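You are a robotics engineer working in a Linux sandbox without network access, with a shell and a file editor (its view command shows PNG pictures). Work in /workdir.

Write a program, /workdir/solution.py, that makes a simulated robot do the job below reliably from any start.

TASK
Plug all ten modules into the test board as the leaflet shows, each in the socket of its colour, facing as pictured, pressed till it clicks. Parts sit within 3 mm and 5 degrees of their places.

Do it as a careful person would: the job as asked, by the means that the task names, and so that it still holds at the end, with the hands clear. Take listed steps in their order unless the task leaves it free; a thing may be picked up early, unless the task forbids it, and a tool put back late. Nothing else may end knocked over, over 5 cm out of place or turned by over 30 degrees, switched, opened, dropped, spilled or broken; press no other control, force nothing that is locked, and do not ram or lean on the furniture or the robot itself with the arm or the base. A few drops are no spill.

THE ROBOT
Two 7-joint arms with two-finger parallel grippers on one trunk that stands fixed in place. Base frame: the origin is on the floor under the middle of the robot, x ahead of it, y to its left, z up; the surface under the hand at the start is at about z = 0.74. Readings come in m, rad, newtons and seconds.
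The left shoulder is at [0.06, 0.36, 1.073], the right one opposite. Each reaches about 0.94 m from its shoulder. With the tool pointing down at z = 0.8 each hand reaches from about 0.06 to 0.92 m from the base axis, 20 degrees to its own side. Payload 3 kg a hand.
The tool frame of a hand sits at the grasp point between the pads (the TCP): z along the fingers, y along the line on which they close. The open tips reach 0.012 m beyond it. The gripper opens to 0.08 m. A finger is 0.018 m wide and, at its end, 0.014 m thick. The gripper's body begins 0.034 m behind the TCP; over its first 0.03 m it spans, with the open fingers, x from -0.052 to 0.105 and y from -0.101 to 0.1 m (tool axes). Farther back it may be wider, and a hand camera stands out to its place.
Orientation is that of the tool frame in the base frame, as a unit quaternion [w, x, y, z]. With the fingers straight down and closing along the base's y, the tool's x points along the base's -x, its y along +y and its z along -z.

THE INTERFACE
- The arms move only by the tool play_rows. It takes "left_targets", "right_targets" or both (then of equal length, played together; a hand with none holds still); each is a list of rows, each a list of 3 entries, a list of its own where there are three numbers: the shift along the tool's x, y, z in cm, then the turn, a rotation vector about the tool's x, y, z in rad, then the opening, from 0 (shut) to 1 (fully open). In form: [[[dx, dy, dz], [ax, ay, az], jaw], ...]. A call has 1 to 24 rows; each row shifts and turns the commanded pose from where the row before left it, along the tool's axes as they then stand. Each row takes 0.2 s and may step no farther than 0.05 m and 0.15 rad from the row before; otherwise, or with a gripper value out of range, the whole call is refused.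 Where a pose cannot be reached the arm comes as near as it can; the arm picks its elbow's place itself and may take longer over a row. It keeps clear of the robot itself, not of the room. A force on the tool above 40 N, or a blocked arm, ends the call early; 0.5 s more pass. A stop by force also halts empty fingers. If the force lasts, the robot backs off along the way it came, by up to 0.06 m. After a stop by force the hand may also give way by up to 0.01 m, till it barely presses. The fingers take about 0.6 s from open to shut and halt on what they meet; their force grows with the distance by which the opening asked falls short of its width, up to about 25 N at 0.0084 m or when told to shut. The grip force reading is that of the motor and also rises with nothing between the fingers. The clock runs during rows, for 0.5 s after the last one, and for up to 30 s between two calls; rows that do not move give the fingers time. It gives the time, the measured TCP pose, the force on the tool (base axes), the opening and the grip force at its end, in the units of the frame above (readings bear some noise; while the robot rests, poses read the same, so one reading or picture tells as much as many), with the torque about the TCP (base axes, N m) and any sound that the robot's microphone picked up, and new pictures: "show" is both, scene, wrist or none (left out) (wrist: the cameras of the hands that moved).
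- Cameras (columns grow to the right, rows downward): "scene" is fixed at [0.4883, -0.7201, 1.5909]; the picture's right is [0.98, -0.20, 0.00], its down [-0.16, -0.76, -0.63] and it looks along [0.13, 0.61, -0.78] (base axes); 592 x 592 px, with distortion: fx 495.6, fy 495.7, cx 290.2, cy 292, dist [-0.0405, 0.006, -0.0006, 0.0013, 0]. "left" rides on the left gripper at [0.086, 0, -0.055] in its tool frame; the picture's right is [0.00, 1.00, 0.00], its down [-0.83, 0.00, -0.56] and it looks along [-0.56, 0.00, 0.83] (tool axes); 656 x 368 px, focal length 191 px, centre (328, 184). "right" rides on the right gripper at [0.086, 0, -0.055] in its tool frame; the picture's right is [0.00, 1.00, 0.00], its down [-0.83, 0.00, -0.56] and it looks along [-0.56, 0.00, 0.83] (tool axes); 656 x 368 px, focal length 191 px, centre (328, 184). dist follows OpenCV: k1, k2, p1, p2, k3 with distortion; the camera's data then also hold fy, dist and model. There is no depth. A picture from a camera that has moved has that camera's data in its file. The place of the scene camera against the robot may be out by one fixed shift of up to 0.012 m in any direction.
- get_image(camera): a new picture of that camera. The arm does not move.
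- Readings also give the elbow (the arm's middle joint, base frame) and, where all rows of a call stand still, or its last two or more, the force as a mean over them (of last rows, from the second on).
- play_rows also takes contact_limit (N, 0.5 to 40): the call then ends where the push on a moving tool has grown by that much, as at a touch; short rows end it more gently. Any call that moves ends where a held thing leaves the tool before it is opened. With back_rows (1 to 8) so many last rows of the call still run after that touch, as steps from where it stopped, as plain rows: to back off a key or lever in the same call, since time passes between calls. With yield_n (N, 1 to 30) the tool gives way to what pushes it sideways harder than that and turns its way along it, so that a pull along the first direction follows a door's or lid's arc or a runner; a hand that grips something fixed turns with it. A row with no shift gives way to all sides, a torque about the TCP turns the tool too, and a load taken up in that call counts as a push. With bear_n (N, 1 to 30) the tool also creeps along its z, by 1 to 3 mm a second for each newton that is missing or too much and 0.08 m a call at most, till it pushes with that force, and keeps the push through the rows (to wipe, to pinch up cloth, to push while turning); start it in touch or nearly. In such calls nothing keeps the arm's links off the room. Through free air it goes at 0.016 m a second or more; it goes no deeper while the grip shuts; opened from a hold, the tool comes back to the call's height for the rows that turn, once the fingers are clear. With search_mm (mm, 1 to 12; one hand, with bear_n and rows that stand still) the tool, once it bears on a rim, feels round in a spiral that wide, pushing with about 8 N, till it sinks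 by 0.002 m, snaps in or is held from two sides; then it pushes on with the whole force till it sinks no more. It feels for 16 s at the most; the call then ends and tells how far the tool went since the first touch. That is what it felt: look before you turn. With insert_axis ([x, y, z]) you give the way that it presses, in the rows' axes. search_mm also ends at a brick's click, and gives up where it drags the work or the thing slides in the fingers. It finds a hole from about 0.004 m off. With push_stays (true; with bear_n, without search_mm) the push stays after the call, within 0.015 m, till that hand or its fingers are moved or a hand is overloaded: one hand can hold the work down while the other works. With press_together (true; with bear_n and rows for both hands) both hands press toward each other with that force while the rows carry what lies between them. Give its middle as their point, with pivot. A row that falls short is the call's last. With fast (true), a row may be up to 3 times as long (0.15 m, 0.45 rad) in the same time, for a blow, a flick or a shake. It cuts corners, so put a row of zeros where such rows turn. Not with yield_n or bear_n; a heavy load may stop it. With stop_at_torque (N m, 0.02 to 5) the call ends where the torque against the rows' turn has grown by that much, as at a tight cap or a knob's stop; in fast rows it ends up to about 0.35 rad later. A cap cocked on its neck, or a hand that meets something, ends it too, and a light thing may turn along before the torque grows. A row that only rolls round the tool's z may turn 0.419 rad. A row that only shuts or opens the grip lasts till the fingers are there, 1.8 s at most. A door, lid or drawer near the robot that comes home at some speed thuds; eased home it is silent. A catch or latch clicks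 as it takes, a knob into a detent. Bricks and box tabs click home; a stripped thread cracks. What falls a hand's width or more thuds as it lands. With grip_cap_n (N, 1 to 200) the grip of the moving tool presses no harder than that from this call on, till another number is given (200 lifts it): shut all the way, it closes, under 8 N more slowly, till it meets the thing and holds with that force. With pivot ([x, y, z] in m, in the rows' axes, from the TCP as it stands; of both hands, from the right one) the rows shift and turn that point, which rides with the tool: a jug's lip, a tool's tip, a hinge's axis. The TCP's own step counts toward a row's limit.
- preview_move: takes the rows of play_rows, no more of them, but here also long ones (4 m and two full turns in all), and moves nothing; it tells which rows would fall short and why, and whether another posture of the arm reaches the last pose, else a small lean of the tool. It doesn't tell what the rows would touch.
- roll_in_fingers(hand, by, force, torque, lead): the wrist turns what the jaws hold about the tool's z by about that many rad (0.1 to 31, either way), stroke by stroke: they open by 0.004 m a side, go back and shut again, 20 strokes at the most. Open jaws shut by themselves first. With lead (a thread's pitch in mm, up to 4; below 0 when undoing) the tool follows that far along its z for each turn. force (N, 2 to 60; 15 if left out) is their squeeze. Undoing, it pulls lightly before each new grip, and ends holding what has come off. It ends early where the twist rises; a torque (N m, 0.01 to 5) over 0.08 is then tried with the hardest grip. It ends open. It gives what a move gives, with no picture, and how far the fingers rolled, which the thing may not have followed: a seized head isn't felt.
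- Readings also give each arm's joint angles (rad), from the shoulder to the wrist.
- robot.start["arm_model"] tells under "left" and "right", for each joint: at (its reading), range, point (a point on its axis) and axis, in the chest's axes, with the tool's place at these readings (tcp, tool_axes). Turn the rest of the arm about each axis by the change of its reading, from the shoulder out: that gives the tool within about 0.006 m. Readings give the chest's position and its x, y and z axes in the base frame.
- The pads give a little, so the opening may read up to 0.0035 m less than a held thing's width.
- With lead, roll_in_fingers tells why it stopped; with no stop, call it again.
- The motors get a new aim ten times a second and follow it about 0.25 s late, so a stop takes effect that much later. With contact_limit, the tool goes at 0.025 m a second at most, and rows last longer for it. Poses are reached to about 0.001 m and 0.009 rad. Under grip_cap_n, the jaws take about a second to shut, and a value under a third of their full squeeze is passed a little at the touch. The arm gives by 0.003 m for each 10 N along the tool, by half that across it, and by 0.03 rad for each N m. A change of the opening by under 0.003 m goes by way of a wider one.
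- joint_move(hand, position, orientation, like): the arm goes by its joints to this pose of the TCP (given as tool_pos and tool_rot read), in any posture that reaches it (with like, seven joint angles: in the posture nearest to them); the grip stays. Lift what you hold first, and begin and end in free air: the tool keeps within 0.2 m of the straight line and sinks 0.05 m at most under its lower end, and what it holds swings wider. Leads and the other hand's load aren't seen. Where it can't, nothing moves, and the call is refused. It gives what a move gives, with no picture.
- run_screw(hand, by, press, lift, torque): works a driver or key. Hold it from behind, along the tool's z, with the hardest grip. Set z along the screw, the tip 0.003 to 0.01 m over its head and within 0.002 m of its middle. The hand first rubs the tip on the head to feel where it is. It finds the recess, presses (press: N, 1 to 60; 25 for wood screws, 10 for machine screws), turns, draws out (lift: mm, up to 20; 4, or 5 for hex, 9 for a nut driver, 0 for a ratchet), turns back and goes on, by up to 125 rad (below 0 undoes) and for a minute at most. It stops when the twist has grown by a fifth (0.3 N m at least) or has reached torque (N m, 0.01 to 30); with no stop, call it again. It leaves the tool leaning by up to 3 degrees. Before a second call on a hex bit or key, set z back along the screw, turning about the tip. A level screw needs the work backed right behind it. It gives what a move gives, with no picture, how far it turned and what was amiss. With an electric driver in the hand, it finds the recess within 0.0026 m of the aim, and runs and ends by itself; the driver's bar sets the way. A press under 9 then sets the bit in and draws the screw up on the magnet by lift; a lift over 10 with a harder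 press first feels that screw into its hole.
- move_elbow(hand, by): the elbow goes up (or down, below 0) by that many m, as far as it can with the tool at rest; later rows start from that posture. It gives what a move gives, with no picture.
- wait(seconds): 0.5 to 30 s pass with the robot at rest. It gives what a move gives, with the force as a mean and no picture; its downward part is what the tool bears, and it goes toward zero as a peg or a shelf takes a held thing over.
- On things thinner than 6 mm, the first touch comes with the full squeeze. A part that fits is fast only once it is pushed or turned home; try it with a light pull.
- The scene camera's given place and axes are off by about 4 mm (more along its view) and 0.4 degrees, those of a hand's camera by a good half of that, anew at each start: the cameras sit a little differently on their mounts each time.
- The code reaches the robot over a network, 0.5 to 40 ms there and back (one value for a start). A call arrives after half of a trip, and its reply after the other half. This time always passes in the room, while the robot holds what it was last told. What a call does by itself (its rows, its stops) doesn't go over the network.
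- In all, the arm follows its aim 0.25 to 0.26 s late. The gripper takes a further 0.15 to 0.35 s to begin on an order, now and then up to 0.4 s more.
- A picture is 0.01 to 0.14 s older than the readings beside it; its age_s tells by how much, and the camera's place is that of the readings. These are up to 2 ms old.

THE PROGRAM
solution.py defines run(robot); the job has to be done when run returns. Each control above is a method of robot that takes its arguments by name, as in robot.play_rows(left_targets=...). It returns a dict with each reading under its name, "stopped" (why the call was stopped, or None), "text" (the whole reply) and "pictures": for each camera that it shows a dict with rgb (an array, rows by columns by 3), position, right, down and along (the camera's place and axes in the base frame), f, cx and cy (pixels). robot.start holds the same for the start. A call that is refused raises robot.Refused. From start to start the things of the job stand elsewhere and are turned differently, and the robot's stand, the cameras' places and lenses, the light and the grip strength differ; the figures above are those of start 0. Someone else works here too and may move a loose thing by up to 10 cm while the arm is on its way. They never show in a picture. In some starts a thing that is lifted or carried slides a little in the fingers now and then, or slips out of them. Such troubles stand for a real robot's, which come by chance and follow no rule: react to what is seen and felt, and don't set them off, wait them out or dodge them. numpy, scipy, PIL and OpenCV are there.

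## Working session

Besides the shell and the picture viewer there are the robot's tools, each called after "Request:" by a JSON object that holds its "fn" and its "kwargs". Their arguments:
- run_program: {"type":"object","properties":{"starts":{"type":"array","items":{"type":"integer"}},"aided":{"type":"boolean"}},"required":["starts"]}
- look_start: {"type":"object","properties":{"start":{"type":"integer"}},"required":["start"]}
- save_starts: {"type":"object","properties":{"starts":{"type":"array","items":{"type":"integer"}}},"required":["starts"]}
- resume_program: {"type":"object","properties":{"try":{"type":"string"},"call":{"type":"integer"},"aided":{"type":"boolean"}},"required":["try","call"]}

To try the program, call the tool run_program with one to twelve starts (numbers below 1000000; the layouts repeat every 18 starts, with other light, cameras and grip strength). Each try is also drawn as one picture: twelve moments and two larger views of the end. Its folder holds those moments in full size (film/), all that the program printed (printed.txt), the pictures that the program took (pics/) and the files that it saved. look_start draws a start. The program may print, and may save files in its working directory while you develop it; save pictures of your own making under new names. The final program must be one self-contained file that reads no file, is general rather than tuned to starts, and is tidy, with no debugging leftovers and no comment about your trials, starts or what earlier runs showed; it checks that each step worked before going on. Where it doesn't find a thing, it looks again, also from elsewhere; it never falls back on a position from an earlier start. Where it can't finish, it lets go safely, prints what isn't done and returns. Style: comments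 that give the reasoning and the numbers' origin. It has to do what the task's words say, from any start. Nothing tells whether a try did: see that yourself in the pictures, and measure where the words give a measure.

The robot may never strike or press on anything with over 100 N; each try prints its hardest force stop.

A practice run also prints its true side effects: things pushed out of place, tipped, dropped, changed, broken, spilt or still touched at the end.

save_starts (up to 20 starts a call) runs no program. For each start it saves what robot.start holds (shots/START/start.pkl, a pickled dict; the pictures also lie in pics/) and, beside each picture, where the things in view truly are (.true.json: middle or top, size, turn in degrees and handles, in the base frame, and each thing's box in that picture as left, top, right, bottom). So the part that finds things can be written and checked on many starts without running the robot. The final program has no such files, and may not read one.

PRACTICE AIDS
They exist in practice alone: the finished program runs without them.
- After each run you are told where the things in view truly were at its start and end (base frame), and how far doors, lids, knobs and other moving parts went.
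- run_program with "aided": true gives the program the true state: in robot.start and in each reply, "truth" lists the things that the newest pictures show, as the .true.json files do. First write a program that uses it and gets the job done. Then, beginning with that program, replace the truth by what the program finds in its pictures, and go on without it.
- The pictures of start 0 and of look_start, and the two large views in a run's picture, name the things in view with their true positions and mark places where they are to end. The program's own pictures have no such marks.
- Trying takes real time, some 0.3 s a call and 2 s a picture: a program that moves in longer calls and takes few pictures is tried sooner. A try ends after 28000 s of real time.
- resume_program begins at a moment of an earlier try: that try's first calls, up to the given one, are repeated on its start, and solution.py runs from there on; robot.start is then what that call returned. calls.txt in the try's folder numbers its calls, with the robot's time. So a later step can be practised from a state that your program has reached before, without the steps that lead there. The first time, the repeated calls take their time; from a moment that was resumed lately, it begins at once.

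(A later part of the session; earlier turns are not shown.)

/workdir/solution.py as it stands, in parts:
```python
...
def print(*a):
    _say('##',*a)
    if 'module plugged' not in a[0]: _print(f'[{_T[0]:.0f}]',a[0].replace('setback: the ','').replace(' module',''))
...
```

```bash
cd /workdir; awk 'NR%6==1' /tmp/mon.txt | head -12; L() { grep -v "^\[ *[0-9.]*\]   \(c[0-9]\|pic\)" runs/$1/log.txt | cut -c1-210 | awk -F'[][]' -v a=$2 -v b=$3 '$2>=a && $2<=b'; }; L 014_start183 120 900 | grep -v "PARK\|RECOGNISE\|preview"
```

```text
[ 125.7] shows True [0.47, 0.44, 0.42] board [0.6606, 0.0094, 0.74] [[0.5, 0.4, 0.7], [-0.5, -0.4, 0.6]]
[ 154.3] believes True blue [0.754, 0.267, 0.74] up [-0.0, -0.0, 1.0] 2431 [2.1, 1.9, 2.3] 0.47
[ 154.3] facing blue True 3 TRUE d[0.5, -0.1, -0.3] yaw0 tilt0/0
[ 176.9] believes True blue [0.456, 0.182, 0.74] up [0.0, -0.03, 1.0] 2552 [2.0, 2.3, 2.4] 0.41
[ 176.9] facing blue True 3 TRUE d[0.1, -0.5, -0.3] yaw0 tilt1/0
[ 197.8] believes True blue [0.534, 0.102, 0.739] up [-0.01, -0.0, 1.0] 2290 [2.3, 1.7, 2.3] 0.38
[ 197.8] facing blue True 3 TRUE d[-0.0, -1.1, -0.5] yaw-1 tilt1/0
[ 217.3] believes True blue [0.445, -0.014, 0.739] up [0.0, -0.02, 1.0] 2019 [1.8, 2.2, 2.3] 0.4
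[ 217.3] facing blue True 3 TRUE d[0.6, -0.3, -0.7] yaw-1 tilt1/0
[ 246.6] believes True purple [0.576, -0.078, 0.746] up [-0.74, 0.0, 0.67] 3031 [2.5, 2.4, 2.3] 0.52
[ 246.6] facing purple True 3 TRUE d[0.7, -0.9, -0.6] yaw0 tilt48/48
[ 271.5] believes True white [0.787, -0.116, 0.739] up [-0.0, 0.0, 1.0] 1919 [2.9, 2.6, 2.8] 0.61
[ 271.5] facing white True 3 TRUE d[0.0, 0.1, -0.4] yaw0 tilt0/0
[ 271.5] believes True black [0.743, -0.075, 0.748] up [1.0, 0.07, -0.06] 1443 [2.6, 2.4, 2.1] 0.45
[ 271.5] facing black False 3 TRUE d[0.5, 0.4, -1.2] yaw58 tilt93/94
[ 284.2] facing black False 4 TRUE d[0.6, 0.5, -0.7] yaw-91 tilt93/94
[ 292.9] facing black False 5 TRUE d[0.7, 0.7, -0.4] yaw-91 tilt93/94
[ 309.3] believes True beige [0.712, -0.15, 0.74] up [0.0, 0.01, 1.0] 2689 [2.5, 2.7, 2.7] 0.44
[ 309.3] facing beige True 3 TRUE d[0.3, -0.4, -0.1] yaw0 tilt1/0
[ 332.9] believes True teal [0.681, -0.247, 0.746] up [-0.0, -0.0, 1.0] 4590 [2.6, 2.7, 2.4] 0.46
[ 332.9] facing teal True 3 TRUE d[0.8, 0.2, -0.1] yaw0 tilt0/0
[ 351.9] believes True yellow [0.565, -0.282, 0.745] up [0.02, -0.0, 1.0] 1547 [2.4, 2.5, 2.5] 0.49
[ 351.9] facing yellow False 3 TRUE d[0.1, 0.3, -0.5] yaw-1 tilt1/0
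[ 362.6] facing yellow False 4 TRUE d[0.2, 0.1, -0.6] yaw-1 tilt1/0
[ 372.6] facing yellow False 5 TRUE d[0.2, 0.1, -0.6] yaw-0 tilt0/0
[ 372.6] PICK black right cost 9.4 axis 0 pitch 95 lean 3 [-0.0, -12.0, 20.0] open 29 socket None goal [0.7621, -0.0828, 0.7595]
[ 392.2] confirms False black off [1.4] [2.2] 0.32 TRUE d[0.7, 0.7, -0.4] yaw-91 tilt93/94
[ 392.2] ## setback: the black module is not where it was
[ 392.2] RECOVER
[ 397.0] LEAD [0.765, -0.084, 0.747]
[ 413.2] believes True black [0.743, -0.074, 0.749] up [-0.09, -0.99, -0.12] 1457 [2.7, 1.7, 2.6] 0.31
[ 413.2] facing black False 3 TRUE d[0.9, 0.5, 0.2] yaw15 tilt94/94
[ 426.6] facing black False 4 TRUE d[0.8, 0.4, -0.1] yaw39 tilt93/94
[ 434.5] facing black False 5 TRUE d[0.9, 0.3, -0.2] yaw35 tilt93/94
[ 434.5] PICK black right cost 9.2 axis 1 pitch 95 lean 3 [10.0, 0.0, 20.0] open 29 socket None goal [0.7623, -0.0822, 0.7577]
[ 457.1] lifted black TRUE d[-0.4, -0.4, -0.6] yaw-22 tilt93/93
[ 457.1] PUT_DOWN
[ 473.8] inhand black TRUE d[-0.5, -0.8, -1.0] yaw1 tilt90/90
[ 473.8] brought [0.5408, -0.012, 0.748] up [1.0, 0.0, 0.0] tcp goal [0.5235, -0.002, 0.758] lean 5
[ 506.9] believes True black [0.542, -0.009, 0.749] up [0.01, -0.99, -0.12] 1532 [2.2, 2.4, 2.7] 0.34
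[ 506.9] facing black False 3 TRUE d[0.9, 0.1, -1.0] yaw-87 tilt96/94
[ 523.5] PICK black left cost 9.2 axis 1 pitch 90 lean 5 [10.0, 0.0, 22.0] open 29 socket None goal [0.5216, 0.0011, 0.7564]
[ 537.0] confirms True black off [0.8] [1.5] 0.45 TRUE d[0.8, -0.2, -1.2] yaw8 tilt95/94
[ 547.3] lifted black TRUE d[1.1, 0.6, -1.0] yaw49 tilt95/94
[ 547.3] PUT_DOWN
[ 560.1] inhand black TRUE d[0.2, 0.0, -1.6] yaw-40 tilt90/90
[ 560.1] brought [0.52, -0.024, 0.748] up [1.0, 0.0, 0.0] tcp goal [0.52, -0.002, 0.758] lean 0
[ 601.1] believes True black [0.519, -0.025, 0.749] up [1.0, -0.0, -0.08] 1488 [2.3, 2.5, 2.8] 0.39
[ 601.1] facing black False 3 TRUE d[0.4, -0.7, -0.8] yaw-12 tilt95/94
[ 601.1] PICK black left cost 9.2 axis 1 pitch 90 lean 6 [10.0, 0.0, 22.0] open 29 socket None goal [0.5197, -0.0017, 0.757]
[ 611.9] confirms True black off [0.4] [1.7] 0.46 TRUE d[0.3, -0.7, -0.6] yaw-14 tilt95/94
[ 619.4] lifted black TRUE d[0.4, -1.0, -0.1] yaw-12 tilt95/94
[ 619.4] PUT_DOWN
[ 630.1] inhand black TRUE d[0.9, -0.9, -0.3] yaw-32 tilt90/88
[ 630.1] brought [0.52, -0.024, 0.748] up [1.0, 0.0, 0.0] tcp goal [0.52, -0.002, 0.758] lean 0
[ 663.5] believes True black [0.52, -0.022, 0.749] up [1.0, -0.0, -0.06] 1487 [2.3, 2.5, 2.7] 0.37
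[ 663.5] facing black False 3 TRUE d[0.6, -0.4, -0.3] yaw-5 tilt93/94
[ 663.5] PICK black left cost 9.2 axis 1 pitch 90 lean 3 [10.0, 0.0, 22.0] open 29 socket None goal [0.5198, 0.0002, 0.7576]
[ 676.6] confirms True black off [0.6] [1.7] 0.4 TRUE d[0.8, -0.4, -0.2] yaw-5 tilt93/94
[ 683.8] lifted black TRUE d[0.3, -0.3, 0.2] yaw-2 tilt93/94
[ 683.8] PUT_DOWN
[ 689.6] inhand black TRUE d[1.3, -0.7, -0.1] yaw73 tilt90/91
[ 689.6] brought [0.52, -0.024, 0.748] up [1.0, 0.0, 0.0] tcp goal [0.52, -0.002, 0.758] lean 0
[ 727.5] believes True black [0.52, -0.024, 0.749] up [1.0, -0.03, -0.06] 1465 [2.3, 2.4, 2.7] 0.4
[ 727.5] facing black False 3 TRUE d[0.2, -0.7, -0.3] yaw-24 tilt93/94
[ 727.5] PICK black left cost 9.2 axis 1 pitch 90 lean 4 [10.0, 0.0, 22.0] open 29 socket None goal [0.5192, -0.0011, 0.7575]
[ 739.0] confirms True black off [1.3] [1.8] 0.39 TRUE d[0.2, -0.7, -0.3] yaw-25 tilt93/94
[ 749.3] lifted black TRUE d[0.2, -1.2, -0.0] yaw13 tilt93/94
[ 749.3] PUT_DOWN
[ 756.9] inhand black TRUE d[0.9, -1.0, -0.9] yaw153 tilt90/90
[ 756.9] brought [0.52, -0.024, 0.748] up [1.0, 0.0, 0.0] tcp goal [0.52, -0.002, 0.758] lean 0
[ 788.8] believes True black [0.52, -0.021, 0.749] up [1.0, -0.01, -0.06] 1495 [2.4, 2.4, 2.8] 0.41
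[ 788.8] facing black False 3 TRUE d[0.8, -0.5, -0.2] yaw-20 tilt93/94
[ 788.8] PICK black left cost 9.2 axis 1 pitch 90 lean 3 [10.0, 0.0, 22.0] open 29 socket None goal [0.5212, 0.0009, 0.7576]
[ 804.9] confirms True black off [1.0] [1.7] 0.42 TRUE d[0.8, -0.6, -0.1] yaw-22 tilt93/94
[ 812.1] lifted black TRUE d[0.2, 2.0, -0.6] yaw-74 tilt93/97
[ 812.1] PUT_DOWN
[ 822.8] inhand black TRUE d[0.3, 2.4, -0.3] yaw-80 tilt90/94
[ 822.8] brought [0.52, -0.024, 0.748] up [1.0, 0.0, 0.0] tcp goal [0.52, -0.002, 0.758] lean 0
[ 853.4] believes True black [0.522, -0.026, 0.748] up [1.0, -0.02, -0.06] 1494 [2.3, 2.4, 2.8] 0.4
[ 853.4] facing black False 3 TRUE d[1.0, -1.0, -0.6] yaw-22 tilt93/94
[ 853.4] PICK black left cost 9.2 axis 1 pitch 90 lean 4 [10.0, 0.0, 22.0] open 29 socket None goal [0.5223, -0.0034, 0.7572]
[ 869.2] confirms True black off [0.5] [1.7] 0.41 TRUE d[1.0, -1.0, -0.6] yaw-22 tilt93/94
[ 876.5] lifted black TRUE d[0.4, 0.6, -2.1] yaw42 tilt93/94
[ 876.5] PUT_DOWN
[ 887.0] inhand black TRUE d[0.1, 0.2, -2.1] yaw178 tilt90/90
[ 887.0] brought [0.52, -0.024, 0.748] up [1.0, 0.0, 0.0] tcp goal [0.52, -0.002, 0.758] lean 0awk: fatal: cannot open file `/tmp/mon.txt' for reading: No such file or directory
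```

```bash
cd /workdir; cat > dev/L <<'E'
#!/bin/sh
# L run from to [all]
if [ -n "$4" ]; then cat /workdir/runs/$1/log.txt; else grep -v "^\[ *[0-9.]*\]   \(c[0-9]\|pic\)" /workdir/runs/$1/log.txt | grep -v "PARK\|RECOGNISE"; fi | cut -c1-${W:-210} | awk -F'[][]' -v a=$2 -v b=$3 '$2>=a && $2<=b'
E
chmod +x dev/L; W=330 dev/L 014_start180 625 680 all; echo; dev/L 014_start196 1020 1180
```

```text
[ 625.7]   c319 r 24r  [0.7145, 0.0076, 0.8357] F [0.2, 0.8, -0.4] w 0.0293 the left forearm leant on something, up to 31 N stops so far: 1
[ 631.1]   c320 r 24r  [0.5267, 0.0397, 0.8285] F [0.8, 0.0, 1.0] w 0.0293 the left forearm leant on something, up to 29 N stops so far: 1
[ 632.4]   c321 r 4r  [0.526, 0.0399, 0.829] F [-0.1, 0.0, 0.5] w 0.0293 the left forearm leant on something, up to 29 N stops so far: 1
[ 636.0]   c322 r 7r {'contact_limit': 3.0} [0.5273, 0.0393, 0.7724] F [-0.3, -0.3, -0.3] w 0.0293 the left forearm leant on something, up to 29 N stops so far: 1
[ 636.0]   pic 87
[ 636.0] inhand blue TRUE d[-1.1, 0.7, 0.8] yaw-0 tilt90/89
[ 636.0] brought [0.5425, 0.04, 0.746] up [0.0, 1.0, 0.0] tcp goal [0.5265, 0.04, 0.758] lean 25
[ 637.9]   c324 r 5r {'contact_limit': 3.0} [0.5272, 0.0399, 0.7604] F [-0.3, -0.5, 0.5] w 0.0293 the left forearm leant on something, up to 30 N stops so far: 1
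[ 639.4]   c325 r 5r {'contact_limit': 1.5} [0.5265, 0.0395, 0.7602] F [1.3, 0.4, -1.0] w 0.0293 the left forearm leant on something, up to 30 N stops so far: 1
[ 640.6]   c326 r 5r {'contact_limit': 1.5} [0.5265, 0.0395, 0.7592] F [0.5, -0.5, -1.0] w 0.0293 the left forearm leant on something, up to 29 N stops so far: 1 stopped in row 3 (right hand): the force on the tool changed by as much as was asked; the commanded pose now l
[ 642.0]   c327 r 3r  [0.5266, 0.0395, 0.7594] F [-0.4, -0.1, 0.4] w 0.0352 the left forearm leant on something, up to 30 N stops so far: 1
[ 644.8]   c328 r 6r {'contact_limit': 6} [0.5265, 0.0387, 0.7941] F [0.6, -0.1, -0.7] w 0.0352 the left forearm leant on something, up to 30 N stops so far: 1
[ 649.0]   c330 r 14r  [0.5423, 0.0629, 0.8222] F [-0.2, 0.7, 0.1] w 0.0799 the left forearm leant on something, up to 32 N stops so far: 1
[ 649.0]   pic 88
[ 652.9]   c333 r 24r  [0.5429, 0.0674, 0.8263] F [-0.4, 0.3, 0.3] w 0.0799 the left forearm leant on something, up to 49 N stops so far: 2 stopped in row 10 (left hand): the arm was blocked (forearm on something outside); the commanded pose is now t
[ 652.9] ## setback: the right arm was stopped on its way
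[ 652.9] RECOVER
[ 654.2]   c334 r 4r {'contact_limit': 6} [0.5429, 0.0674, 0.8264] F [0.0, 0.8, -0.6] w 0.0799 stops so far: 2
[ 655.4]   c335 r 3r  [0.5429, 0.0674, 0.8264] F [0.3, 0.9, 0.5] w 0.0799 stops so far: 2
[ 655.4] LEAD [0.52, 0.04, 0.746]
[ 658.0]   c337 r 6r  [0.5417, 0.0515, 0.8217] F [0.0, -0.2, 0.1] w 0.0799 stops so far: 2
[ 658.0]   pic 89
[ 663.5]   c340 r 24r  [0.5203, 0.0609, 0.8319] F [-0.3, -0.2, 0.7] w 0.0799 stops so far: 2
[ 666.0]   c341 r 10r  [0.5165, 0.062, 0.833] F [0.4, -0.5, 0.8] w 0.0799 stops so far: 2
[ 666.0]   pic 90
[ 670.1]   c344 r 17r  [0.4468, 0.1072, 0.8221] F [-0.8, 0.0, 1.2] w 0.0799 stops so far: 2
[ 670.1]   pic 91
[ 670.1] RECOGNISE [0.52, 0.04, 0.746]
[ 670.1] believes True blue [0.543, 0.039, 0.746] up [-0.01, 1.0, 0.04] 3525 [2.5, 2.8, 2.7] 0.5
[ 670.1] facing blue True 3 TRUE d[-0.1, -0.9, 0.4] yaw0 tilt88/90
[ 670.1] PICK yellow right cost 9.0 axis 1 pitch 100 lean 10 [8.0, -0.0, 16.0] open 28 socket None goal [0.8181, -0.1637, 0.7588]

[1027.5] inhand black TRUE d[0.2, 1.7, 17.2] yaw-11 tilt0/13
[1027.5] brought [0.7024, 0.0106, 0.7563] up [0.0, 0.0, 1.0] tcp goal [0.7024, 0.0126, 0.7823] lean 0
[1053.5] PRESS black TRUE d[0.4, 0.6, -8.7] yaw-11 tilt0/13
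[1079.4] ## setback: the black module does not sit in its socket
[1079.4] RECOVER
[1082.8] LEAD [0.702, 0.011, 0.78]
[1099.3] believes True black [0.703, 0.009, 0.765] up [0.56, 0.42, 0.71] 840 [0.4, 0.2, 1.6] 0.6
[1099.3] facing black False 3 TRUE d[-0.1, 1.0, 0.7] yaw-4 tilt44/44
[1113.4] facing black True 4 TRUE d[-0.2, 0.9, 0.6] yaw-1 tilt44/44
[1113.4] PICK black left cost 1.6 axis 1 pitch 30 lean 27 [6.0, 0.0, 24.0] open 29 socket None goal [0.6932, 0.0187, 0.7852]
[1121.6] confirms True black off [0.7] [1.3] 0.54 TRUE d[-0.2, 0.9, 0.6] yaw-1 tilt44/44
[1131.9] lifted black TRUE d[-1.1, 0.3, 0.1] yaw-1 tilt45/44
[1131.9] PUT_DOWN
[1144.2] inhand black TRUE d[-1.1, 0.7, 0.2] yaw-2 tilt0/1
[1144.2] brought [0.44, 0.12, 0.74] up [-0.0, 0.0, 1.0] tcp goal [0.44, 0.114, 0.764] lean 30
[1176.2] believes True black [0.44, 0.12, 0.74] up [-0.0, -0.0, 1.0] 1457 [1.9, 2.1, 2.3] 0.67
[1176.2] facing black True 3 TRUE d[0.3, 0.0, 0.1] yaw0 tilt0/0
[1176.2] PICK black left cost 0.6 axis 1 pitch 0 lean 0 [-2.0, 0.0, 26.0] open 29 socket (0, 42) goal [0.4402, 0.122, 0.766]
```

```bash
cd /workdir; grep -c "leant\|blocked" runs/01[34]*/log.txt; grep -c ELBOW runs/01[34]*/log.txt; n=$(grep -n "leant" runs/014_start180/log.txt | head -1 | cut -d: -f1); sed -n "$((n-32)),$((n+3))p" runs/014_start180/log.txt | cut -c1-240; grep ELBOW runs/014*/log.txt | cut -c1-100 | awk 'NR%4==0' | head -40; pgrep -f mon.sh
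```

```text
runs/013_start12/log.txt:0
runs/013_start2/log.txt:0
runs/014_start180/log.txt:38
runs/014_start183/log.txt:0
runs/014_start186/log.txt:0
runs/014_start188/log.txt:0
runs/014_start192/log.txt:0
runs/014_start194/log.txt:0
runs/014_start196/log.txt:0
runs/014_start197/log.txt:0
runs/013_start12/log.txt:0
runs/013_start2/log.txt:0
runs/014_start180/log.txt:0
runs/014_start183/log.txt:0
runs/014_start186/log.txt:0
runs/014_start188/log.txt:0
runs/014_start192/log.txt:0
runs/014_start194/log.txt:0
runs/014_start196/log.txt:1
runs/014_start197/log.txt:0
[ 445.1]   pic 63
[ 450.5]   c228 r 24r  [0.8635, -0.1354, 0.8451] F [0.2, 0.0, 0.1] w 0.08
[ 455.1]   c229 r 20r  [0.8483, -0.142, 0.8401] F [-0.6, -0.3, 0.1] w 0.08
[ 455.1]   pic 64
[ 458.4]   c232 r 13r  [0.8119, -0.0206, 0.823] F [0.7, 0.0, -0.5] w 0.08
[ 458.4]   pic 65
[ 458.4] RECOGNISE [0.908, -0.08, 0.758]
[ 458.4] believes False purple [0.934, -0.127, 0.763] up [1.0, -0.02, -0.03] 492 [0.0, -0.1, -0.0] 0.93
[ 458.4] SURVEY
[ 458.4] PARK
[ 469.8]   c235 r 24r  [0.5583, -0.2694, 0.956] F [0.5, -0.3, 0.7] w 0.08
[ 474.1]   c236 r 19r  [0.4015, -0.4223, 1.0391] F [-0.9, -0.4, -0.7] w 0.08
[ 476.0]   c237 joint_move None
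[ 478.6]   c239 l 10r  [0.4675, 0.3737, 0.9149] F [-0.2, -0.5, 0.3] w 0.08
[ 478.6]   pic 66
[ 481.9]   c242 l 13r  [0.4689, 0.1364, 0.9142] F [0.8, 0.0, 0.7] w 0.08
[ 481.9]   pic 67
[ 485.9]   c245 l 17r  [0.7806, 0.0615, 0.9136] F [-0.5, -0.5, 0.4] w 0.08
[ 485.9]   pic 68
[ 489.6]   c248 l 15r  [0.762, 0.3512, 0.9157] F [0.1, 0.0, -0.7] w 0.08
[ 489.6]   pic 69
[ 495.0]   c251 l 24r  [0.7692, 0.3735, 0.9146] F [-0.2, -0.5, 0.0] w 0.08
[ 496.8]   c252 l 6r  [0.7692, 0.3744, 0.9147] F [0.0, 0.2, 0.1] w 0.08
[ 496.8]   pic 70
[ 500.6]   c255 l 16r  [0.7534, 0.1386, 0.9143] F [-0.2, 0.5, 0.0] w 0.08
[ 500.6]   pic 71
[ 504.5]   c258 l 16r  [0.5093, 0.3298, 0.9135] F [-0.5, 0.0, 0.3] w 0.08
[ 504.5]   pic 72
[ 504.5] PARK
[ 509.9]   c261 l 24r  [0.437, 0.3891, 0.9968] F [0.5, -0.4, 0.2] w 0.08
[ 514.1]   c262 l 18r  [0.3994, 0.4206, 1.0404] F [0.8, 0.3, 1.0] w 0.08
[ 515.3]   c263 joint_move stopped (left hand): the arm was blocked; the commanded pose is now the measured one
[ 518.1]   c265 r 11r  [0.473, -0.4013, 0.9143] F [-0.5, -0.3, -0.3] w 0.08 the left forearm leant on something, up to 16 N stops so far: 1
[ 518.1]   pic 73
[ 522.3]   c268 r 18r  [0.4816, -0.0535, 0.9141] F [-0.7, 0.4, -0.7] w 0.08 the left forearm leant on something, up to 13 N stops so far: 1
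[ 522.3]   pic 74
```

View /workdir/runs/014_start180/film.png

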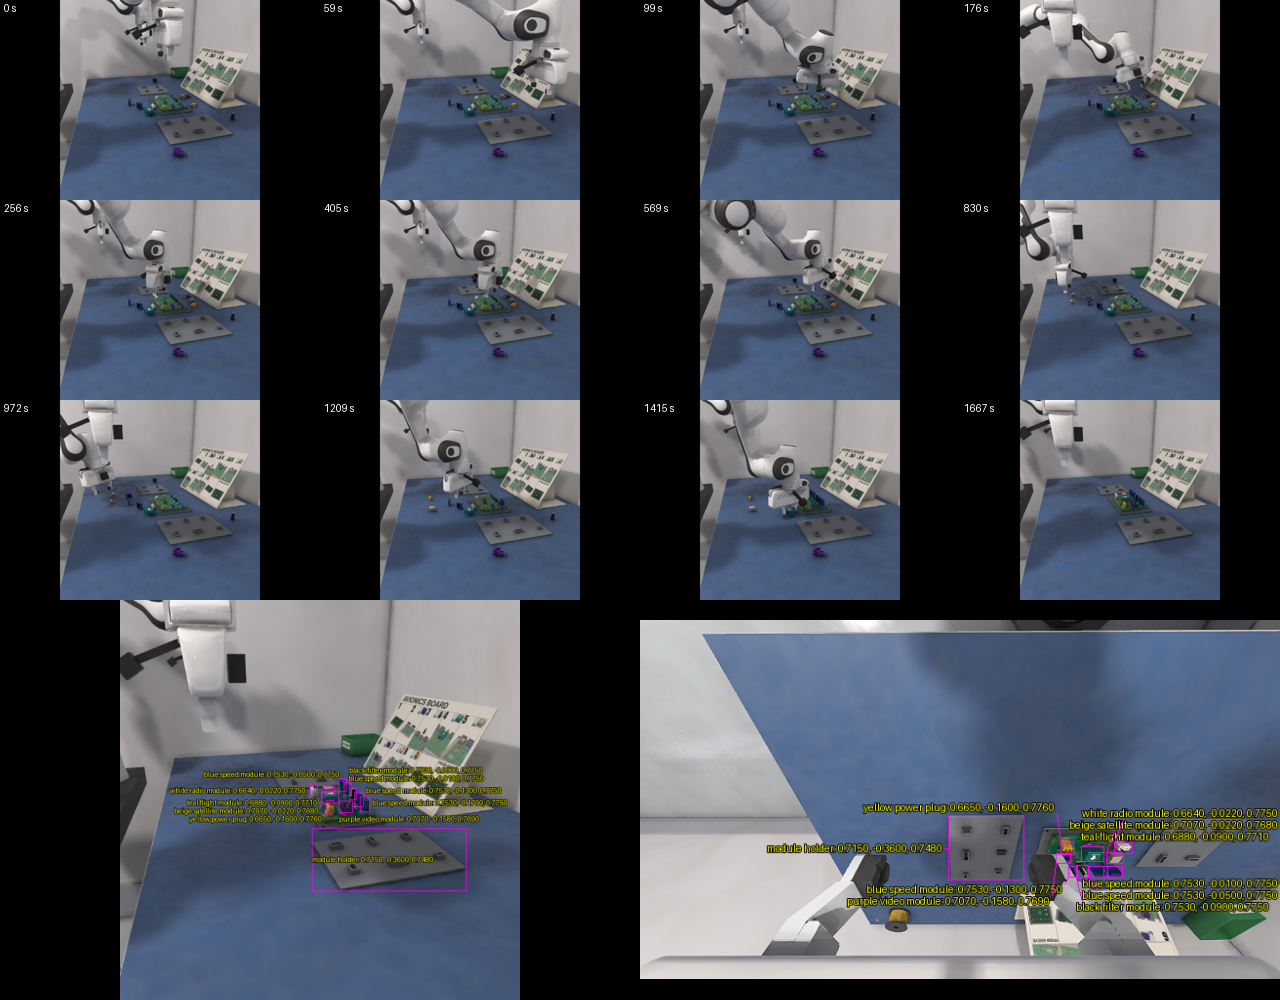

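```bash
cd /workdir; sed -n 258,266p runs/014_start180/calls.txt; grep -h joint_move runs/014*/log.txt | wc -l; for r in runs/014*; do echo $r $(grep -c joint_move $r/log.txt) $(grep -c "PARK" $r/log.txt); done; cat dev/am2.py | head -40; cat src/*.py > solution.py; cat >> solution.py <<'E'
def run(robot):
    def show(tag,r): print(tag,r.get('stopped'),'tcp',r['left_tool_pos'],'q',r['left_joint angles'],'el',r['left_elbow'],[l for l in r['text'].split('\n') if 'leant' in l])
    show('start',robot.start); print('right',robot.start['right_joint angles'],robot.start['right_elbow'])
    r=robot.move_elbow(hand='left',by=0.15); show('up',r)
    r=robot.move_elbow(hand='left',by=0.15); show('up',r)
    r=robot.joint_move(hand='left',position=[0.4,0.42,1.04],orientation=[0,0,1,0],like=[0,0,0,2.4,0,0.8,0]); show('jm',r); print(r['text'][-400:])
E
(setsid nohup dev/mon.sh >/dev/null 2>&1 &)
```

```text
258 504.5 s play_rows
259 504.5 s get_image
260 504.6 s preview_move
261 509.9 s play_rows
262 514.1 s play_rows
263 515.3 s joint_move
264 515.3 s preview_move
265 518.1 s play_rows
266 518.1 s get_image
36
runs/014_start180 9 13
runs/014_start183 2 6
runs/014_start186 5 15
runs/014_start188 2 10
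runs/014_start192 6 11
runs/014_start194 4 10
runs/014_start196 5 16
runs/014_start197 3 8
from env import *
def across(v,axis): return unit(v-axis*(v*axis).sum(-1,keepdims=True))
def posture(T,sign,it=3):
    sh=np.array([0.06,0.36*sign,1.073]); x,z=T[...,:3,0],T[...,:3,2]
    top=T[...,:3,3]-0.207*z-sh; forearm=top
    for _ in range(it):
        out=top-0.088*across(forearm,z); d=np.linalg.norm(out,axis=-1,keepdims=True)
        dip=np.arccos(np.clip((d*d+0.393**2-0.327**2)/(2*d*0.393),-1,1))+12*DEG
        forearm=np.cos(dip)*out/d+np.sin(dip)*across(-Z,out/d)
    side=-across(forearm,z)
    roll=sign*np.arctan2((np.cross(x,side)*z).sum(-1),(x*side).sum(-1))
    return 0.719-d[...,0],np.arccos((forearm*z).sum(-1)),roll
R=[]
for s in runs():
    d=pickle.load(open(runs()[s],'rb'))
    for l in d['log']:
        sign=1 if l['side']=='left' else -1; j=l['joints']; T=l['pose']
        sp,b,r=posture(T,sign); sp0,b0,r0=posture(T,sign,1)
        back=np.array([0.06,0.36*sign,1.073])-(T[:3,3]-0.207*T[:3,2]); side=across(back,T[:3,2]); x,z=T[:3,0],T[:3,2]
        r00=sign*np.arctan2(np.cross(x,side)@z,x@side)
        R.append([np.linalg.norm(lean_of(T))/DEG,j[2],j[4],j[5],b,near_angle(r,j[6])-j[6],near_angle(r00,j[6])-j[6],sp])
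R=np.array(R); print(len(R))
for lo,hi in((0,5),(5,30),(30,60)):
    m=(R[:,0]>=lo)&(R[:,0]<hi); print(lo,m.sum(),'j3',np.percentile(abs(R[m,1]),[50,90,100]).round(2),'bend err',np.percentile(abs(R[m,4]-R[m,3]),[50,90,100]).round(2),'roll err',np.percentile(abs(R[m,5]),[50,90,99,100]).round(2),'old',np.percentile(abs(R[m,6]),[50,90,99,100]).round(2))
print(R[np.argsort(-abs(R[:,5]))[:12]].round(2))
```

Request:
{"fn": "resume_program", "kwargs": {"try": "014_start180", "call": 262}}

```text
start 180: the program ran to its end; ended at 521 s after 3 calls; force stops 0; side effects: none; picture: runs/015_start180/film.png
truly, at the start (base frame, m): blue speed module middle [0.754, 0.345, 0.758], turned 143.0 degrees; blue speed module middle [0.51, -0.053, 0.758], turned 80.0 degrees; blue speed module middle [0.55, -0.118, 0.758], turned -43.0 degrees; blue speed module middle [0.85, -0.015, 0.746], turned 99.0 degrees; teal flight module middle [0.582, -0.19, 0.754], turned 22.0 degrees; beige satellite module middle [0.808, -0.035, 0.753], turned -61.0 degrees; white radio module middle [0.618, -0.125, 0.758], turned -90.0 degrees; purple video module middle [0.594, -0.51, 0.752], turned -25.0 degrees; black filter module middle [0.913, -0.347, 0.758], turned 171.0 degrees; yellow power plug middle [0.821, -0.163, 0.75], turned 175.0 degrees; speed module holder middle [0.69, 0.177, 0.748], turned -90.0 degrees; module holder middle [0.715, -0.36, 0.748], turned -90.0 degrees
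truly, at the end (base frame, m): blue speed module middle [0.754, 0.345, 0.758], turned 143.0 degrees; blue speed module middle [0.51, -0.053, 0.758], turned 80.0 degrees; blue speed module middle [0.55, -0.118, 0.758], turned -43.0 degrees; blue speed module middle [0.85, -0.015, 0.746], turned 99.0 degrees; teal flight module middle [0.582, -0.19, 0.754], turned 22.0 degrees; beige satellite module middle [0.834, -0.108, 0.753], turned -64.0 degrees; white radio module middle [0.618, -0.125, 0.758], turned -90.0 degrees; purple video module middle [0.594, -0.51, 0.752], turned -25.0 degrees; black filter module middle [0.913, -0.347, 0.758], turned 171.0 degrees; yellow power plug middle [0.821, -0.163, 0.75], turned 175.0 degrees; module holder middle [0.715, -0.36, 0.748], turned -90.0 degrees
start None tcp [0.4001, 0.4205, 1.0401] q [-2.461, 0.853, 2.346, 2.693, -0.62, 1.203, 0.337] el [-0.0591, 0.5305, 1.324] []
right [-0.096, -0.609, -0.077, 2.733, -0.051, 1.016, -0.131] [-0.0558, -0.3545, 1.38]
up None tcp [0.4002, 0.4197, 1.0413] q [-2.759, 0.698, 2.608, 2.716, -0.382, 1.086, 0.138] el [-0.0614, 0.4489, 1.3628] []
up None tcp [0.3999, 0.4207, 1.0409] q [-2.845, 0.67, 2.684, 2.719, -0.321, 1.065, 0.086] el [-0.061, 0.4316, 1.3665] []
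jm None tcp [0.3999, 0.4203, 1.0403] q [-0.099, -0.607, -0.072, 2.733, -0.054, 1.018, -0.129] el [-0.0512, 0.3536, 1.3791] []
0.4201, 1.04]
right_tool_rot: [0.0, 0.001, 1.0, 0.001]
right_contact_force: [0.1, -1.1, 0.1]
right_torque: [0.04, -0.01, -0.01]
right_gripper_width: 0.08
right_gripper_force: 0.1
right_joint angles: [-0.096, -0.609, -0.077, 2.733, -0.051, 1.016, -0.131]
right_elbow: [-0.0558, -0.3545, 1.38]
chest position: [-0.0001, 0.0, 1.073]
chest axes: [[1.0, 0.0, 0.0001], [0.0, 1.0, 0.0], [-0.0001, 0.0, 1.0]]
```

```bash
cd /workdir; W=420 dev/L 014_start196 1003 1082 all | grep -v pic; grep ELBOW runs/014_start196/log.txt; python - <<'E'
import re,glob,numpy as np
for f in sorted(glob.glob('/workdir/runs/014*/log.txt')):
    rows=[];n=0
    for l in open(f):
        m=re.match(r'\[ *([\d.]+)\] (lifted|inhand|seated|pressed) (\w+) TRUE d\[(.*?)\] yaw(\S+) tilt(\d+)/(\d+)',l)
        if m:
            d=np.array(eval(m[4])); n+=1
            if np.linalg.norm(d)>2.3 or abs(int(m[6])-int(m[7]))>2 or (abs(float(m[5]))>2.5 and int(m[6])<60): rows.append(l.strip())
    print(f[14:26],n); print('\n'.join(rows[:14] if '183' not in f else []))
E
```

```text
[1003.8]   c518 r 2r  [0.6805, -0.3536, 0.8224] F [0.2, -1.2, -0.1] w 0.0286
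[1005.8]   c519 r 5r {'contact_limit': 3.0} [0.6795, -0.3534, 0.8035] F [0.4, -0.7, -0.7] w 0.0286
[1007.4]   c520 r 5r {'contact_limit': 3.0} [0.68, -0.3526, 0.8032] F [0.2, 0.0, -0.3] w 0.0286
[1007.4] confirms True black off [0.5] [2.5] 0.66 TRUE d[-0.4, 0.6, 0.0] yaw-0 tilt0/0
[1010.1]   c522 r 6r {'contact_limit': 3.0} [0.6811, -0.3523, 0.7713] F [-0.6, -0.2, -0.9] w 0.0286
[1011.6]   c523 r 5r {'contact_limit': 3.0} [0.6806, -0.353, 0.7715] F [-0.1, 1.4, -0.4] w 0.0286
[1013.1]   c524 r 3r  [0.6806, -0.353, 0.7715] F [0.4, -0.2, -0.9] w 0.012
[1014.9]   c525 r 5r {'contact_limit': 6} [0.6793, -0.3535, 0.7834] F [-0.6, 0.0, 0.5] w 0.012
[1014.9] lifted black TRUE d[0.7, -0.1, 0.2] yaw0 tilt0/0
[1020.5]   c528 r 24r  [0.6916, -0.1482, 0.8353] F [-1.1, 0.9, -0.5] w 0.012
[1025.2]   c529 r 21r  [0.7021, 0.0133, 0.8372] F [-0.6, -0.4, -1.6] w 0.0113
[1027.5]   c530 r 6r {'contact_limit': 3.0} [0.7016, 0.0141, 0.8074] F [-1.2, -0.1, 0.5] w 0.0113 stopped in row 3 (right hand): the force on the tool changed by as much as was asked; the commanded pose now l
[1027.5] inhand black TRUE d[0.2, 1.7, 17.2] yaw-11 tilt0/13
[1027.5] brought [0.7024, 0.0106, 0.7563] up [0.0, 0.0, 1.0] tcp goal [0.7024, 0.0126, 0.7823] lean 0
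[1028.7]   c532 r 5r {'contact_limit': 3.0} [0.7022, 0.0138, 0.807] F [0.9, 0.3, 1.2] w 0.0113 stopped in row 2 (right hand): the force on the tool changed by as much as was asked; the commanded pose now l
[1047.5]   c533 r 8r {'bear_n': 25, 'search_mm': 4} [0.7044, 0.0259, 0.7965] F [1.7, 1.4, 20.2] w 0.0119 the right tool went since the first touch: [0.002, 0.0118, -0.0096]
[1048.8]   c534 r 5r {'contact_limit': 6} [0.7042, 0.0249, 0.7974] F [-1.9, -3.6, 2.5] w 0.0119 stopped in row 3 (right hand): the force on the tool changed by as much as was asked; the commanded pose now l
[1050.8]   c535 r 3r  [0.7042, 0.0248, 0.7973] F [0.2, -0.8, -0.4] w 0.0177
[1053.5]   c536 r 6r {'contact_limit': 6} [0.7038, 0.0259, 0.8312] F [-0.1, 0.0, 0.8] w 0.0177
[1053.5] PRESS black TRUE d[0.4, 0.6, -8.7] yaw-11 tilt0/13
[1053.5] PARK
[1058.9]   c538 r 24r  [0.4021, -0.4202, 1.037] F [0.5, 0.5, 0.5] w 0.0177
[1059.8]   c539 r 2r  [0.4022, -0.4201, 1.0369] F [-0.8, 0.3, -0.5] w 0.0177
[1065.6]   c541 l 24r  [0.7033, 0.0104, 0.8223] F [0.5, -0.4, 0.1] w 0.0002
[1066.3]   c542 l 1r  [0.7033, 0.0105, 0.8224] F [0.8, 0.1, 0.7] w 0.0002
[1068.0]   c543 l 5r {'contact_limit': 3.0} [0.7017, 0.0103, 0.8129] F [0.0, -0.4, 0.6] w 0.0002
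[1069.6]   c544 l 5r {'contact_limit': 3.0} [0.7038, 0.0106, 0.8129] F [0.6, -0.4, 0.2] w 0.0002
[1071.1]   c545 l 5r {'contact_limit': 3.0} [0.7034, 0.0096, 0.8119] F [0.1, 0.3, -0.8] w 0.0002
[1072.6]   c546 l 5r {'contact_limit': 3.0} [0.7028, 0.0093, 0.8125] F [0.6, 0.1, -0.4] w 0.0002
[1073.9]   c547 l 5r {'contact_limit': 3.0} [0.7025, 0.0099, 0.808] F [0.2, -0.9, 0.8] w 0.0002 stopped in row 2 (left hand): the force on the tool changed by as much as was asked; the commanded pose now li
[1076.0]   c548 l 8r {'bear_n': 25} [0.7038, 0.0038, 0.7895] F [-2.7, -7.5, 21.8] w 0.0002
[1077.3]   c549 l 5r {'contact_limit': 6} [0.7033, 0.0032, 0.7899] F [-0.6, -0.8, 1.5] w 0.0002 stopped in row 2 (left hand): the force on the tool changed by as much as was asked; the commanded pose now li
[1079.4]   c550 l 3r  [0.7039, 0.0043, 0.7894] F [0.6, -0.4, -0.4] w 0.0798
[1079.4] ## setback: the black module does not sit in its socket
[1079.4] RECOVER
[1081.7]   c551 l 5r {'contact_limit': 6} [0.7042, 0.0045, 0.8117] F [0.9, 0.1, 0.2] w 0.0798
[ 498.8] ELBOW [0.3765, -0.3256, 0.9998]
014_start180 46
[ 855.3] lifted blue TRUE d[0.3, -0.6, 0.5] yaw0 tilt87/90
[ 871.5] inhand blue TRUE d[0.7, -0.1, 0.2] yaw-0 tilt0/3
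[1608.1] pressed yellow TRUE d[-0.2, 2.6, -2.7] yaw0 tilt0/14
[1608.1] seated yellow TRUE d[-0.2, 2.6, -2.7] yaw0 tilt0/14
[1662.4] pressed yellow TRUE d[-1.2, 1.6, -1.7] yaw1 tilt0/9
014_start183 65

014_start186 39
[1018.6] lifted yellow TRUE d[0.5, 0.2, 0.1] yaw180 tilt0/0
[1028.7] inhand yellow TRUE d[0.9, 0.4, -0.3] yaw-180 tilt0/0
[1063.2] inhand yellow TRUE d[1.0, 0.2, 0.3] yaw-180 tilt0/0
014_start188 32
[ 393.3] lifted beige TRUE d[-1.3, -2.7, 0.4] yaw-1 tilt37/38
[ 405.1] inhand beige TRUE d[2.4, -1.0, -1.5] yaw0 tilt0/1
014_start192 32
[ 972.3] pressed yellow TRUE d[-0.2, -0.2, -0.7] yaw-0 tilt0/3
[ 972.3] seated yellow TRUE d[-0.2, -0.2, -0.7] yaw-0 tilt0/3
[1014.2] pressed yellow TRUE d[-1.2, -0.2, -0.7] yaw-0 tilt0/5
014_start194 34

014_start196 47
[ 595.6] inhand purple TRUE d[-0.2, -0.1, 3.7] yaw0 tilt180/180
[1027.5] inhand black TRUE d[0.2, 1.7, 17.2] yaw-11 tilt0/13
[1480.6] lifted yellow TRUE d[-0.3, 0.0, 0.1] yaw-179 tilt0/1
[1491.3] inhand yellow TRUE d[-0.8, 0.3, 0.1] yaw180 tilt0/0
[1510.8] inhand yellow TRUE d[-1.0, 0.4, -0.0] yaw-180 tilt0/0
014_start197 30
[ 681.9] inhand beige TRUE d[-1.4, 0.1, 3.1] yaw0 tilt0/0
```

```bash
cd /workdir; grep -h "sits\|PRESS\|pressed" runs/014*/log.txt | cut -c10-150; grep -h "believes False" runs/014*/log.txt | wc -l; for r in runs/014*; do echo $r surveys $(grep -c SURVEY $r/log.txt) putdowns $(grep -c PUT_DOWN $r/log.txt) prev $(grep -c preview: $r/log.txt) false $(grep -c "believes False" $r/log.txt) conf $(grep -c "confirms False" $r/log.txt); done
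```

```text
PRESS yellow TRUE d[-0.2, -0.4, -18.7] yaw0 tilt0/1
pressed yellow TRUE d[-0.2, 2.6, -2.7] yaw0 tilt0/14
sits True blue ([-0.5, 0.5, -0.1], [-1.2, 0.7, 0.3]) 0.5 TRUE d[-0.9, -0.4, -0.7] yaw0 tilt0/0
sits True blue ([-0.2, 0.6, 0.0], [-1.2, -0.1, -0.0]) 0.46 TRUE d[-0.9, -0.4, -0.7] yaw0 tilt0/0
sits True blue ([-0.3, 0.2, 0.3], [-1.2, 0.3, 1.1]) 0.45 TRUE d[-1.0, -0.4, -0.7] yaw0 tilt0/0
sits True blue ([0.5, 0.7, 0.1], [-0.7, -0.3, -0.4]) 0.51 TRUE d[-1.0, -0.4, -0.7] yaw0 tilt0/0
sits True black ([0.4, 0.9, 0.5], [0.0, -0.1, -0.7]) 0.47 TRUE d[-1.0, -0.4, -0.7] yaw1 tilt0/0
sits True teal ([-0.3, 0.2, 0.4], [-1.4, 0.4, -0.0]) 0.62 TRUE d[-0.3, -0.4, -0.7] yaw0 tilt0/1
sits True beige ([-0.7, 0.3, 0.3], [-0.1, 1.5, 0.6]) 0.47 TRUE d[-0.6, -0.4, -0.7] yaw-1 tilt0/0
sits True purple ([-0.1, 0.4, 0.3], [-0.3, -0.0, -0.2]) 0.69 TRUE d[-0.6, -0.4, -0.7] yaw0 tilt0/0
sits True white ([-0.2, -0.8, -0.4], [-1.8, 0.0, -0.3]) 0.57 TRUE d[-0.3, -0.4, -0.2] yaw0 tilt0/0
sits False yellow ([2.3, 1.0, 0.7], [2.2, -2.4, -1.2]) 0.27 TRUE d[-0.2, 2.6, -2.7] yaw0 tilt0/14
PRESS yellow TRUE d[-0.2, 2.6, -2.7] yaw0 tilt0/14
pressed yellow TRUE d[-1.2, 1.6, -1.7] yaw1 tilt0/9
sits True blue ([-0.2, 0.5, 0.1], [-0.6, 0.1, 0.2]) 0.53 TRUE d[-0.5, -0.2, -0.7] yaw-0 tilt0/0
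sits True blue ([0.3, 0.9, 0.3], [-0.1, -0.4, -0.2]) 0.55 TRUE d[-0.6, -0.2, -0.7] yaw-0 tilt0/0
sits True blue ([0.2, 0.6, 0.0], [-0.4, -0.3, 0.4]) 0.53 TRUE d[-0.5, -0.2, -0.7] yaw-0 tilt0/0
sits False blue ([-0.5, -0.2, 0.1], [-2.3, 1.1, -0.2]) 0.49 TRUE d[-0.6, -0.2, -0.7] yaw-0 tilt0/0
PRESS blue TRUE d[-0.6, -0.2, -0.7] yaw-0 tilt0/0
pressed blue TRUE d[-0.6, -0.2, -0.7] yaw-0 tilt0/0
sits True black ([-0.0, 0.5, 0.7], [0.2, -0.1, 2.7]) 0.5 TRUE d[-0.5, -0.2, -0.7] yaw-2 tilt0/0
sits True teal ([-0.1, -0.1, 0.4], [-0.1, -0.1, 0.4]) 0.63 TRUE d[0.2, -0.2, -0.7] yaw-0 tilt0/0
sits True beige ([-0.3, 0.1, 0.0], [0.2, 1.3, -0.0]) 0.54 TRUE d[-0.1, -0.2, -0.7] yaw-0 tilt0/0
sits True purple ([-0.2, 0.3, 0.4], [0.5, 0.4, -0.1]) 0.68 TRUE d[-0.3, -0.2, -0.7] yaw-0 tilt0/0
sits True white ([-0.1, -0.3, -0.7], [-0.0, -0.4, 0.1]) 0.63 TRUE d[0.2, -0.2, -0.2] yaw-0 tilt0/0
sits True yellow ([0.0, 0.1, 0.1], [-0.1, -0.5, 0.0]) 0.51 TRUE d[0.1, -0.2, -0.7] yaw-0 tilt0/1
sits True blue ([-0.1, 0.8, 0.3], [-0.1, 0.3, -0.8]) 0.55 TRUE d[-0.9, -1.0, -0.7] yaw1 tilt0/0
sits True blue ([-0.3, 0.4, 0.3], [-1.0, 0.1, 0.7]) 0.52 TRUE d[-0.8, -1.0, -0.7] yaw-0 tilt0/0
sits True blue ([0.2, 0.4, 0.3], [-1.0, -0.0, 0.3]) 0.5 TRUE d[-0.8, -1.0, -0.7] yaw-0 tilt0/0
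sits True blue ([-0.1, 0.8, 0.4], [-0.6, 0.1, -0.4]) 0.52 TRUE d[-0.9, -1.0, -0.7] yaw-0 tilt0/0
sits True black ([0.4, 0.6, 0.8], [0.1, -0.3, -1.2]) 0.48 TRUE d[-0.9, -1.0, -0.7] yaw1 tilt0/0
sits True teal ([-0.2, -0.0, 0.6], [-0.5, 0.2, -0.4]) 0.59 TRUE d[-0.2, -1.0, -0.7] yaw1 tilt0/0
sits True beige ([-0.1, 0.3, 0.4], [0.6, 1.3, -0.5]) 0.5 TRUE d[-0.4, -1.0, -0.7] yaw-0 tilt0/0
sits True purple ([-0.0, 0.3, 0.7], [0.5, 0.3, -0.1]) 0.66 TRUE d[-0.6, -1.0, -0.7] yaw-0 tilt0/0
sits True white ([0.3, -0.2, -0.2], [-0.7, -0.3, -0.4]) 0.62 TRUE d[-0.1, -1.0, -0.2] yaw-0 tilt0/0
sits True yellow ([0.0, 0.2, 0.2], [-0.0, -0.3, -0.3]) 0.52 TRUE d[-0.2, -1.0, 0.3] yaw-0 tilt0/0
PRESS yellow TRUE d[0.8, 0.8, -18.7] yaw-0 tilt0/0
pressed yellow TRUE d[-0.2, -0.2, -0.7] yaw-0 tilt0/3
sits True blue ([-0.4, 0.8, 0.5], [0.5, 0.3, -0.4]) 0.56 TRUE d[-0.9, -0.2, -0.7] yaw1 tilt0/1
sits True blue ([0.1, 0.5, 0.2], [-0.4, -0.1, -0.8]) 0.52 TRUE d[-0.9, 0.8, -0.7] yaw1 tilt0/1
sits True blue ([0.2, 0.2, -0.0], [-0.9, -1.0, 1.0]) 0.47 TRUE d[-0.9, -0.2, -0.7] yaw-0 tilt0/0
sits True blue ([-0.3, 0.6, 0.3], [-0.9, 0.1, -0.6]) 0.51 TRUE d[-0.9, -0.2, -0.7] yaw-0 tilt0/0
sits True black ([-0.2, 0.8, 0.8], [0.7, -0.3, -0.3]) 0.52 TRUE d[-0.9, -0.2, -0.7] yaw-0 tilt0/0
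sits True teal ([-0.4, 0.1, 0.2], [0.1, 0.5, 0.4]) 0.62 TRUE d[-0.2, -0.2, -0.7] yaw-0 tilt0/0
sits True beige ([-0.3, 0.4, 0.4], [0.5, 0.9, 0.1]) 0.55 TRUE d[-0.5, -0.2, -0.7] yaw-0 tilt0/0
sits True purple ([-0.2, 0.0, -0.5], [-0.2, 0.1, -0.1]) 0.56 TRUE d[-0.6, -0.2, -0.7] yaw-0 tilt0/1
sits True white ([-0.3, -0.3, -0.5], [-0.9, -0.7, -0.1]) 0.59 TRUE d[-0.2, -0.2, -0.2] yaw-0 tilt0/0
sits False yellow ([0.1, 0.0, 0.3], [-1.4, -2.7, -0.5]) 0.56 TRUE d[-0.2, -0.2, -0.7] yaw-0 tilt0/3
PRESS yellow TRUE d[-0.2, -0.2, -0.7] yaw-0 tilt0/3
pressed yellow TRUE d[-1.2, -0.2, -0.7] yaw-0 tilt0/5
sits True blue ([-0.2, 0.5, 0.0], [-1.6, 0.2, -0.0]) 0.51 TRUE d[-0.5, -0.5, -0.7] yaw0 tilt0/0
sits True blue ([-0.1, 0.6, 0.1], [0.1, 0.2, -0.6]) 0.5 TRUE d[-0.5, -0.5, -0.7] yaw1 tilt0/1
sits True blue ([-0.0, 0.8, 0.5], [0.1, 0.3, -0.4]) 0.45 TRUE d[-0.5, -0.5, -0.7] yaw1 tilt0/1
sits True blue ([-0.0, 0.9, -0.4], [0.4, 0.2, -1.7]) 0.43 TRUE d[-0.5, -0.5, -0.7] yaw0 tilt0/1
sits True black ([0.1, 0.5, 0.6], [-0.1, -0.1, 0.9]) 0.54 TRUE d[-0.5, -0.5, -0.7] yaw-1 tilt0/0
sits True teal ([-0.1, -0.2, 0.4], [-1.4, -0.2, 0.0]) 0.61 TRUE d[0.2, -0.6, -0.7] yaw0 tilt0/1
sits True beige ([-0.2, 0.3, 0.1], [0.8, 0.9, -0.4]) 0.59 TRUE d[-0.1, -0.6, -0.7] yaw0 tilt0/0
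sits True purple ([-0.0, 0.4, 0.4], [0.5, 0.5, 0.9]) 0.68 TRUE d[-0.2, -0.6, -0.7] yaw-1 tilt0/1
sits True white ([-0.1, -0.4, -0.3], [-2.4, -0.3, -0.2]) 0.64 TRUE d[-0.8, -0.6, -0.2] yaw0 tilt0/2
sits True yellow ([-0.1, -0.0, -0.1], [-0.0, -0.3, 0.6]) 0.57 TRUE d[0.2, -0.6, 0.3] yaw0 tilt0/0
PRESS black TRUE d[0.4, 0.6, -8.7] yaw-11 tilt0/13
sits True blue ([0.5, 0.9, -0.0], [-0.2, -0.7, 0.3]) 0.56 TRUE d[-0.7, 0.6, -0.7] yaw0 tilt0/0
sits True blue ([-0.6, 0.5, 0.0], [-1.4, -0.1, -0.5]) 0.47 TRUE d[-1.6, 0.6, -0.7] yaw0 tilt0/4
sits True blue ([0.0, 0.8, 0.0], [-0.5, 0.2, 0.1]) 0.6 TRUE d[-0.6, 0.6, -0.7] yaw0 tilt0/0
sits True blue ([-0.1, 1.0, 0.1], [0.4, -0.4, -0.2]) 0.58 TRUE d[-0.6, 0.6, -0.7] yaw0 tilt0/1
sits True black ([-0.2, 0.4, 0.6], [-0.4, -0.1, -0.1]) 0.61 TRUE d[-0.6, 0.6, -0.7] yaw1 tilt0/0
sits True teal ([0.2, -0.0, 0.4], [-0.2, -0.2, -0.3]) 0.67 TRUE d[0.1, 0.6, -0.7] yaw0 tilt0/0
sits True beige ([-0.3, 0.1, 0.4], [0.2, -0.3, 0.4]) 0.63 TRUE d[-0.3, 0.6, -0.7] yaw0 tilt0/0
sits True purple ([0.0, 0.3, 0.4], [0.1, 0.4, -0.1]) 0.75 TRUE d[-0.3, 0.6, -0.7] yaw0 tilt0/0
sits True white ([-0.2, -0.2, -0.3], [-0.4, -0.4, 0.3]) 0.64 TRUE d[0.0, 0.6, -0.2] yaw0 tilt0/0
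sits True yellow ([0.2, 0.2, -0.1], [1.4, -0.6, -0.6]) 0.62 TRUE d[0.1, 0.6, -0.7] yaw1 tilt0/1
sits True blue ([-0.2, 0.8, -0.1], [-0.6, 0.7, 0.5]) 0.58 TRUE d[-1.1, -0.3, -0.7] yaw-0 tilt0/0
sits True blue ([0.6, 0.7, 0.1], [1.3, -0.7, -0.3]) 0.55 TRUE d[-0.1, -0.3, -0.7] yaw-0 tilt0/2
sits True blue ([0.2, 0.7, 0.6], [1.2, 0.3, -0.1]) 0.44 TRUE d[-1.1, -0.3, -0.7] yaw-0 tilt0/0
sits True blue ([0.1, 0.8, -0.5], [1.3, -0.1, 0.5]) 0.41 TRUE d[-1.1, -0.3, -0.7] yaw-0 tilt0/1
sits True black ([0.1, 0.8, 0.6], [0.2, 0.3, 0.1]) 0.51 TRUE d[-1.1, -0.3, -0.7] yaw1 tilt0/0
sits True teal ([-0.1, 0.1, 0.4], [-0.1, -0.1, 0.0]) 0.66 TRUE d[-0.4, -0.3, -0.7] yaw-0 tilt0/0
sits True beige ([0.2, 0.3, 0.3], [0.2, 0.5, -0.2]) 0.6 TRUE d[-0.7, -0.3, -0.7] yaw-0 tilt0/0
sits True purple ([-0.2, 0.4, 0.3], [0.0, 0.2, 0.6]) 0.72 TRUE d[-0.8, -0.3, -0.7] yaw-1 tilt0/0
sits True white ([0.4, -0.2, -0.3], [-0.7, -0.2, -0.6]) 0.63 TRUE d[-0.4, -0.3, -0.2] yaw1 tilt0/0
sits True yellow ([0.1, -0.5, -0.4], [-1.7, -0.4, 0.8]) 0.52 TRUE d[-0.4, -0.3, 0.3] yaw-0 tilt0/0
6
runs/014_start180 surveys 2 putdowns 7 prev 0 false 5 conf 0
runs/014_start183 surveys 1 putdowns 33 prev 0 false 0 conf 1
runs/014_start186 surveys 1 putdowns 3 prev 0 false 0 conf 0
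runs/014_start188 surveys 1 putdowns 1 prev 0 false 0 conf 0
runs/014_start192 surveys 1 putdowns 0 prev 0 false 0 conf 0
runs/014_start194 surveys 1 putdowns 2 prev 0 false 0 conf 0
runs/014_start196 surveys 1 putdowns 7 prev 0 false 1 conf 1
runs/014_start197 surveys 1 putdowns 0 prev 0 false 0 conf 0
```

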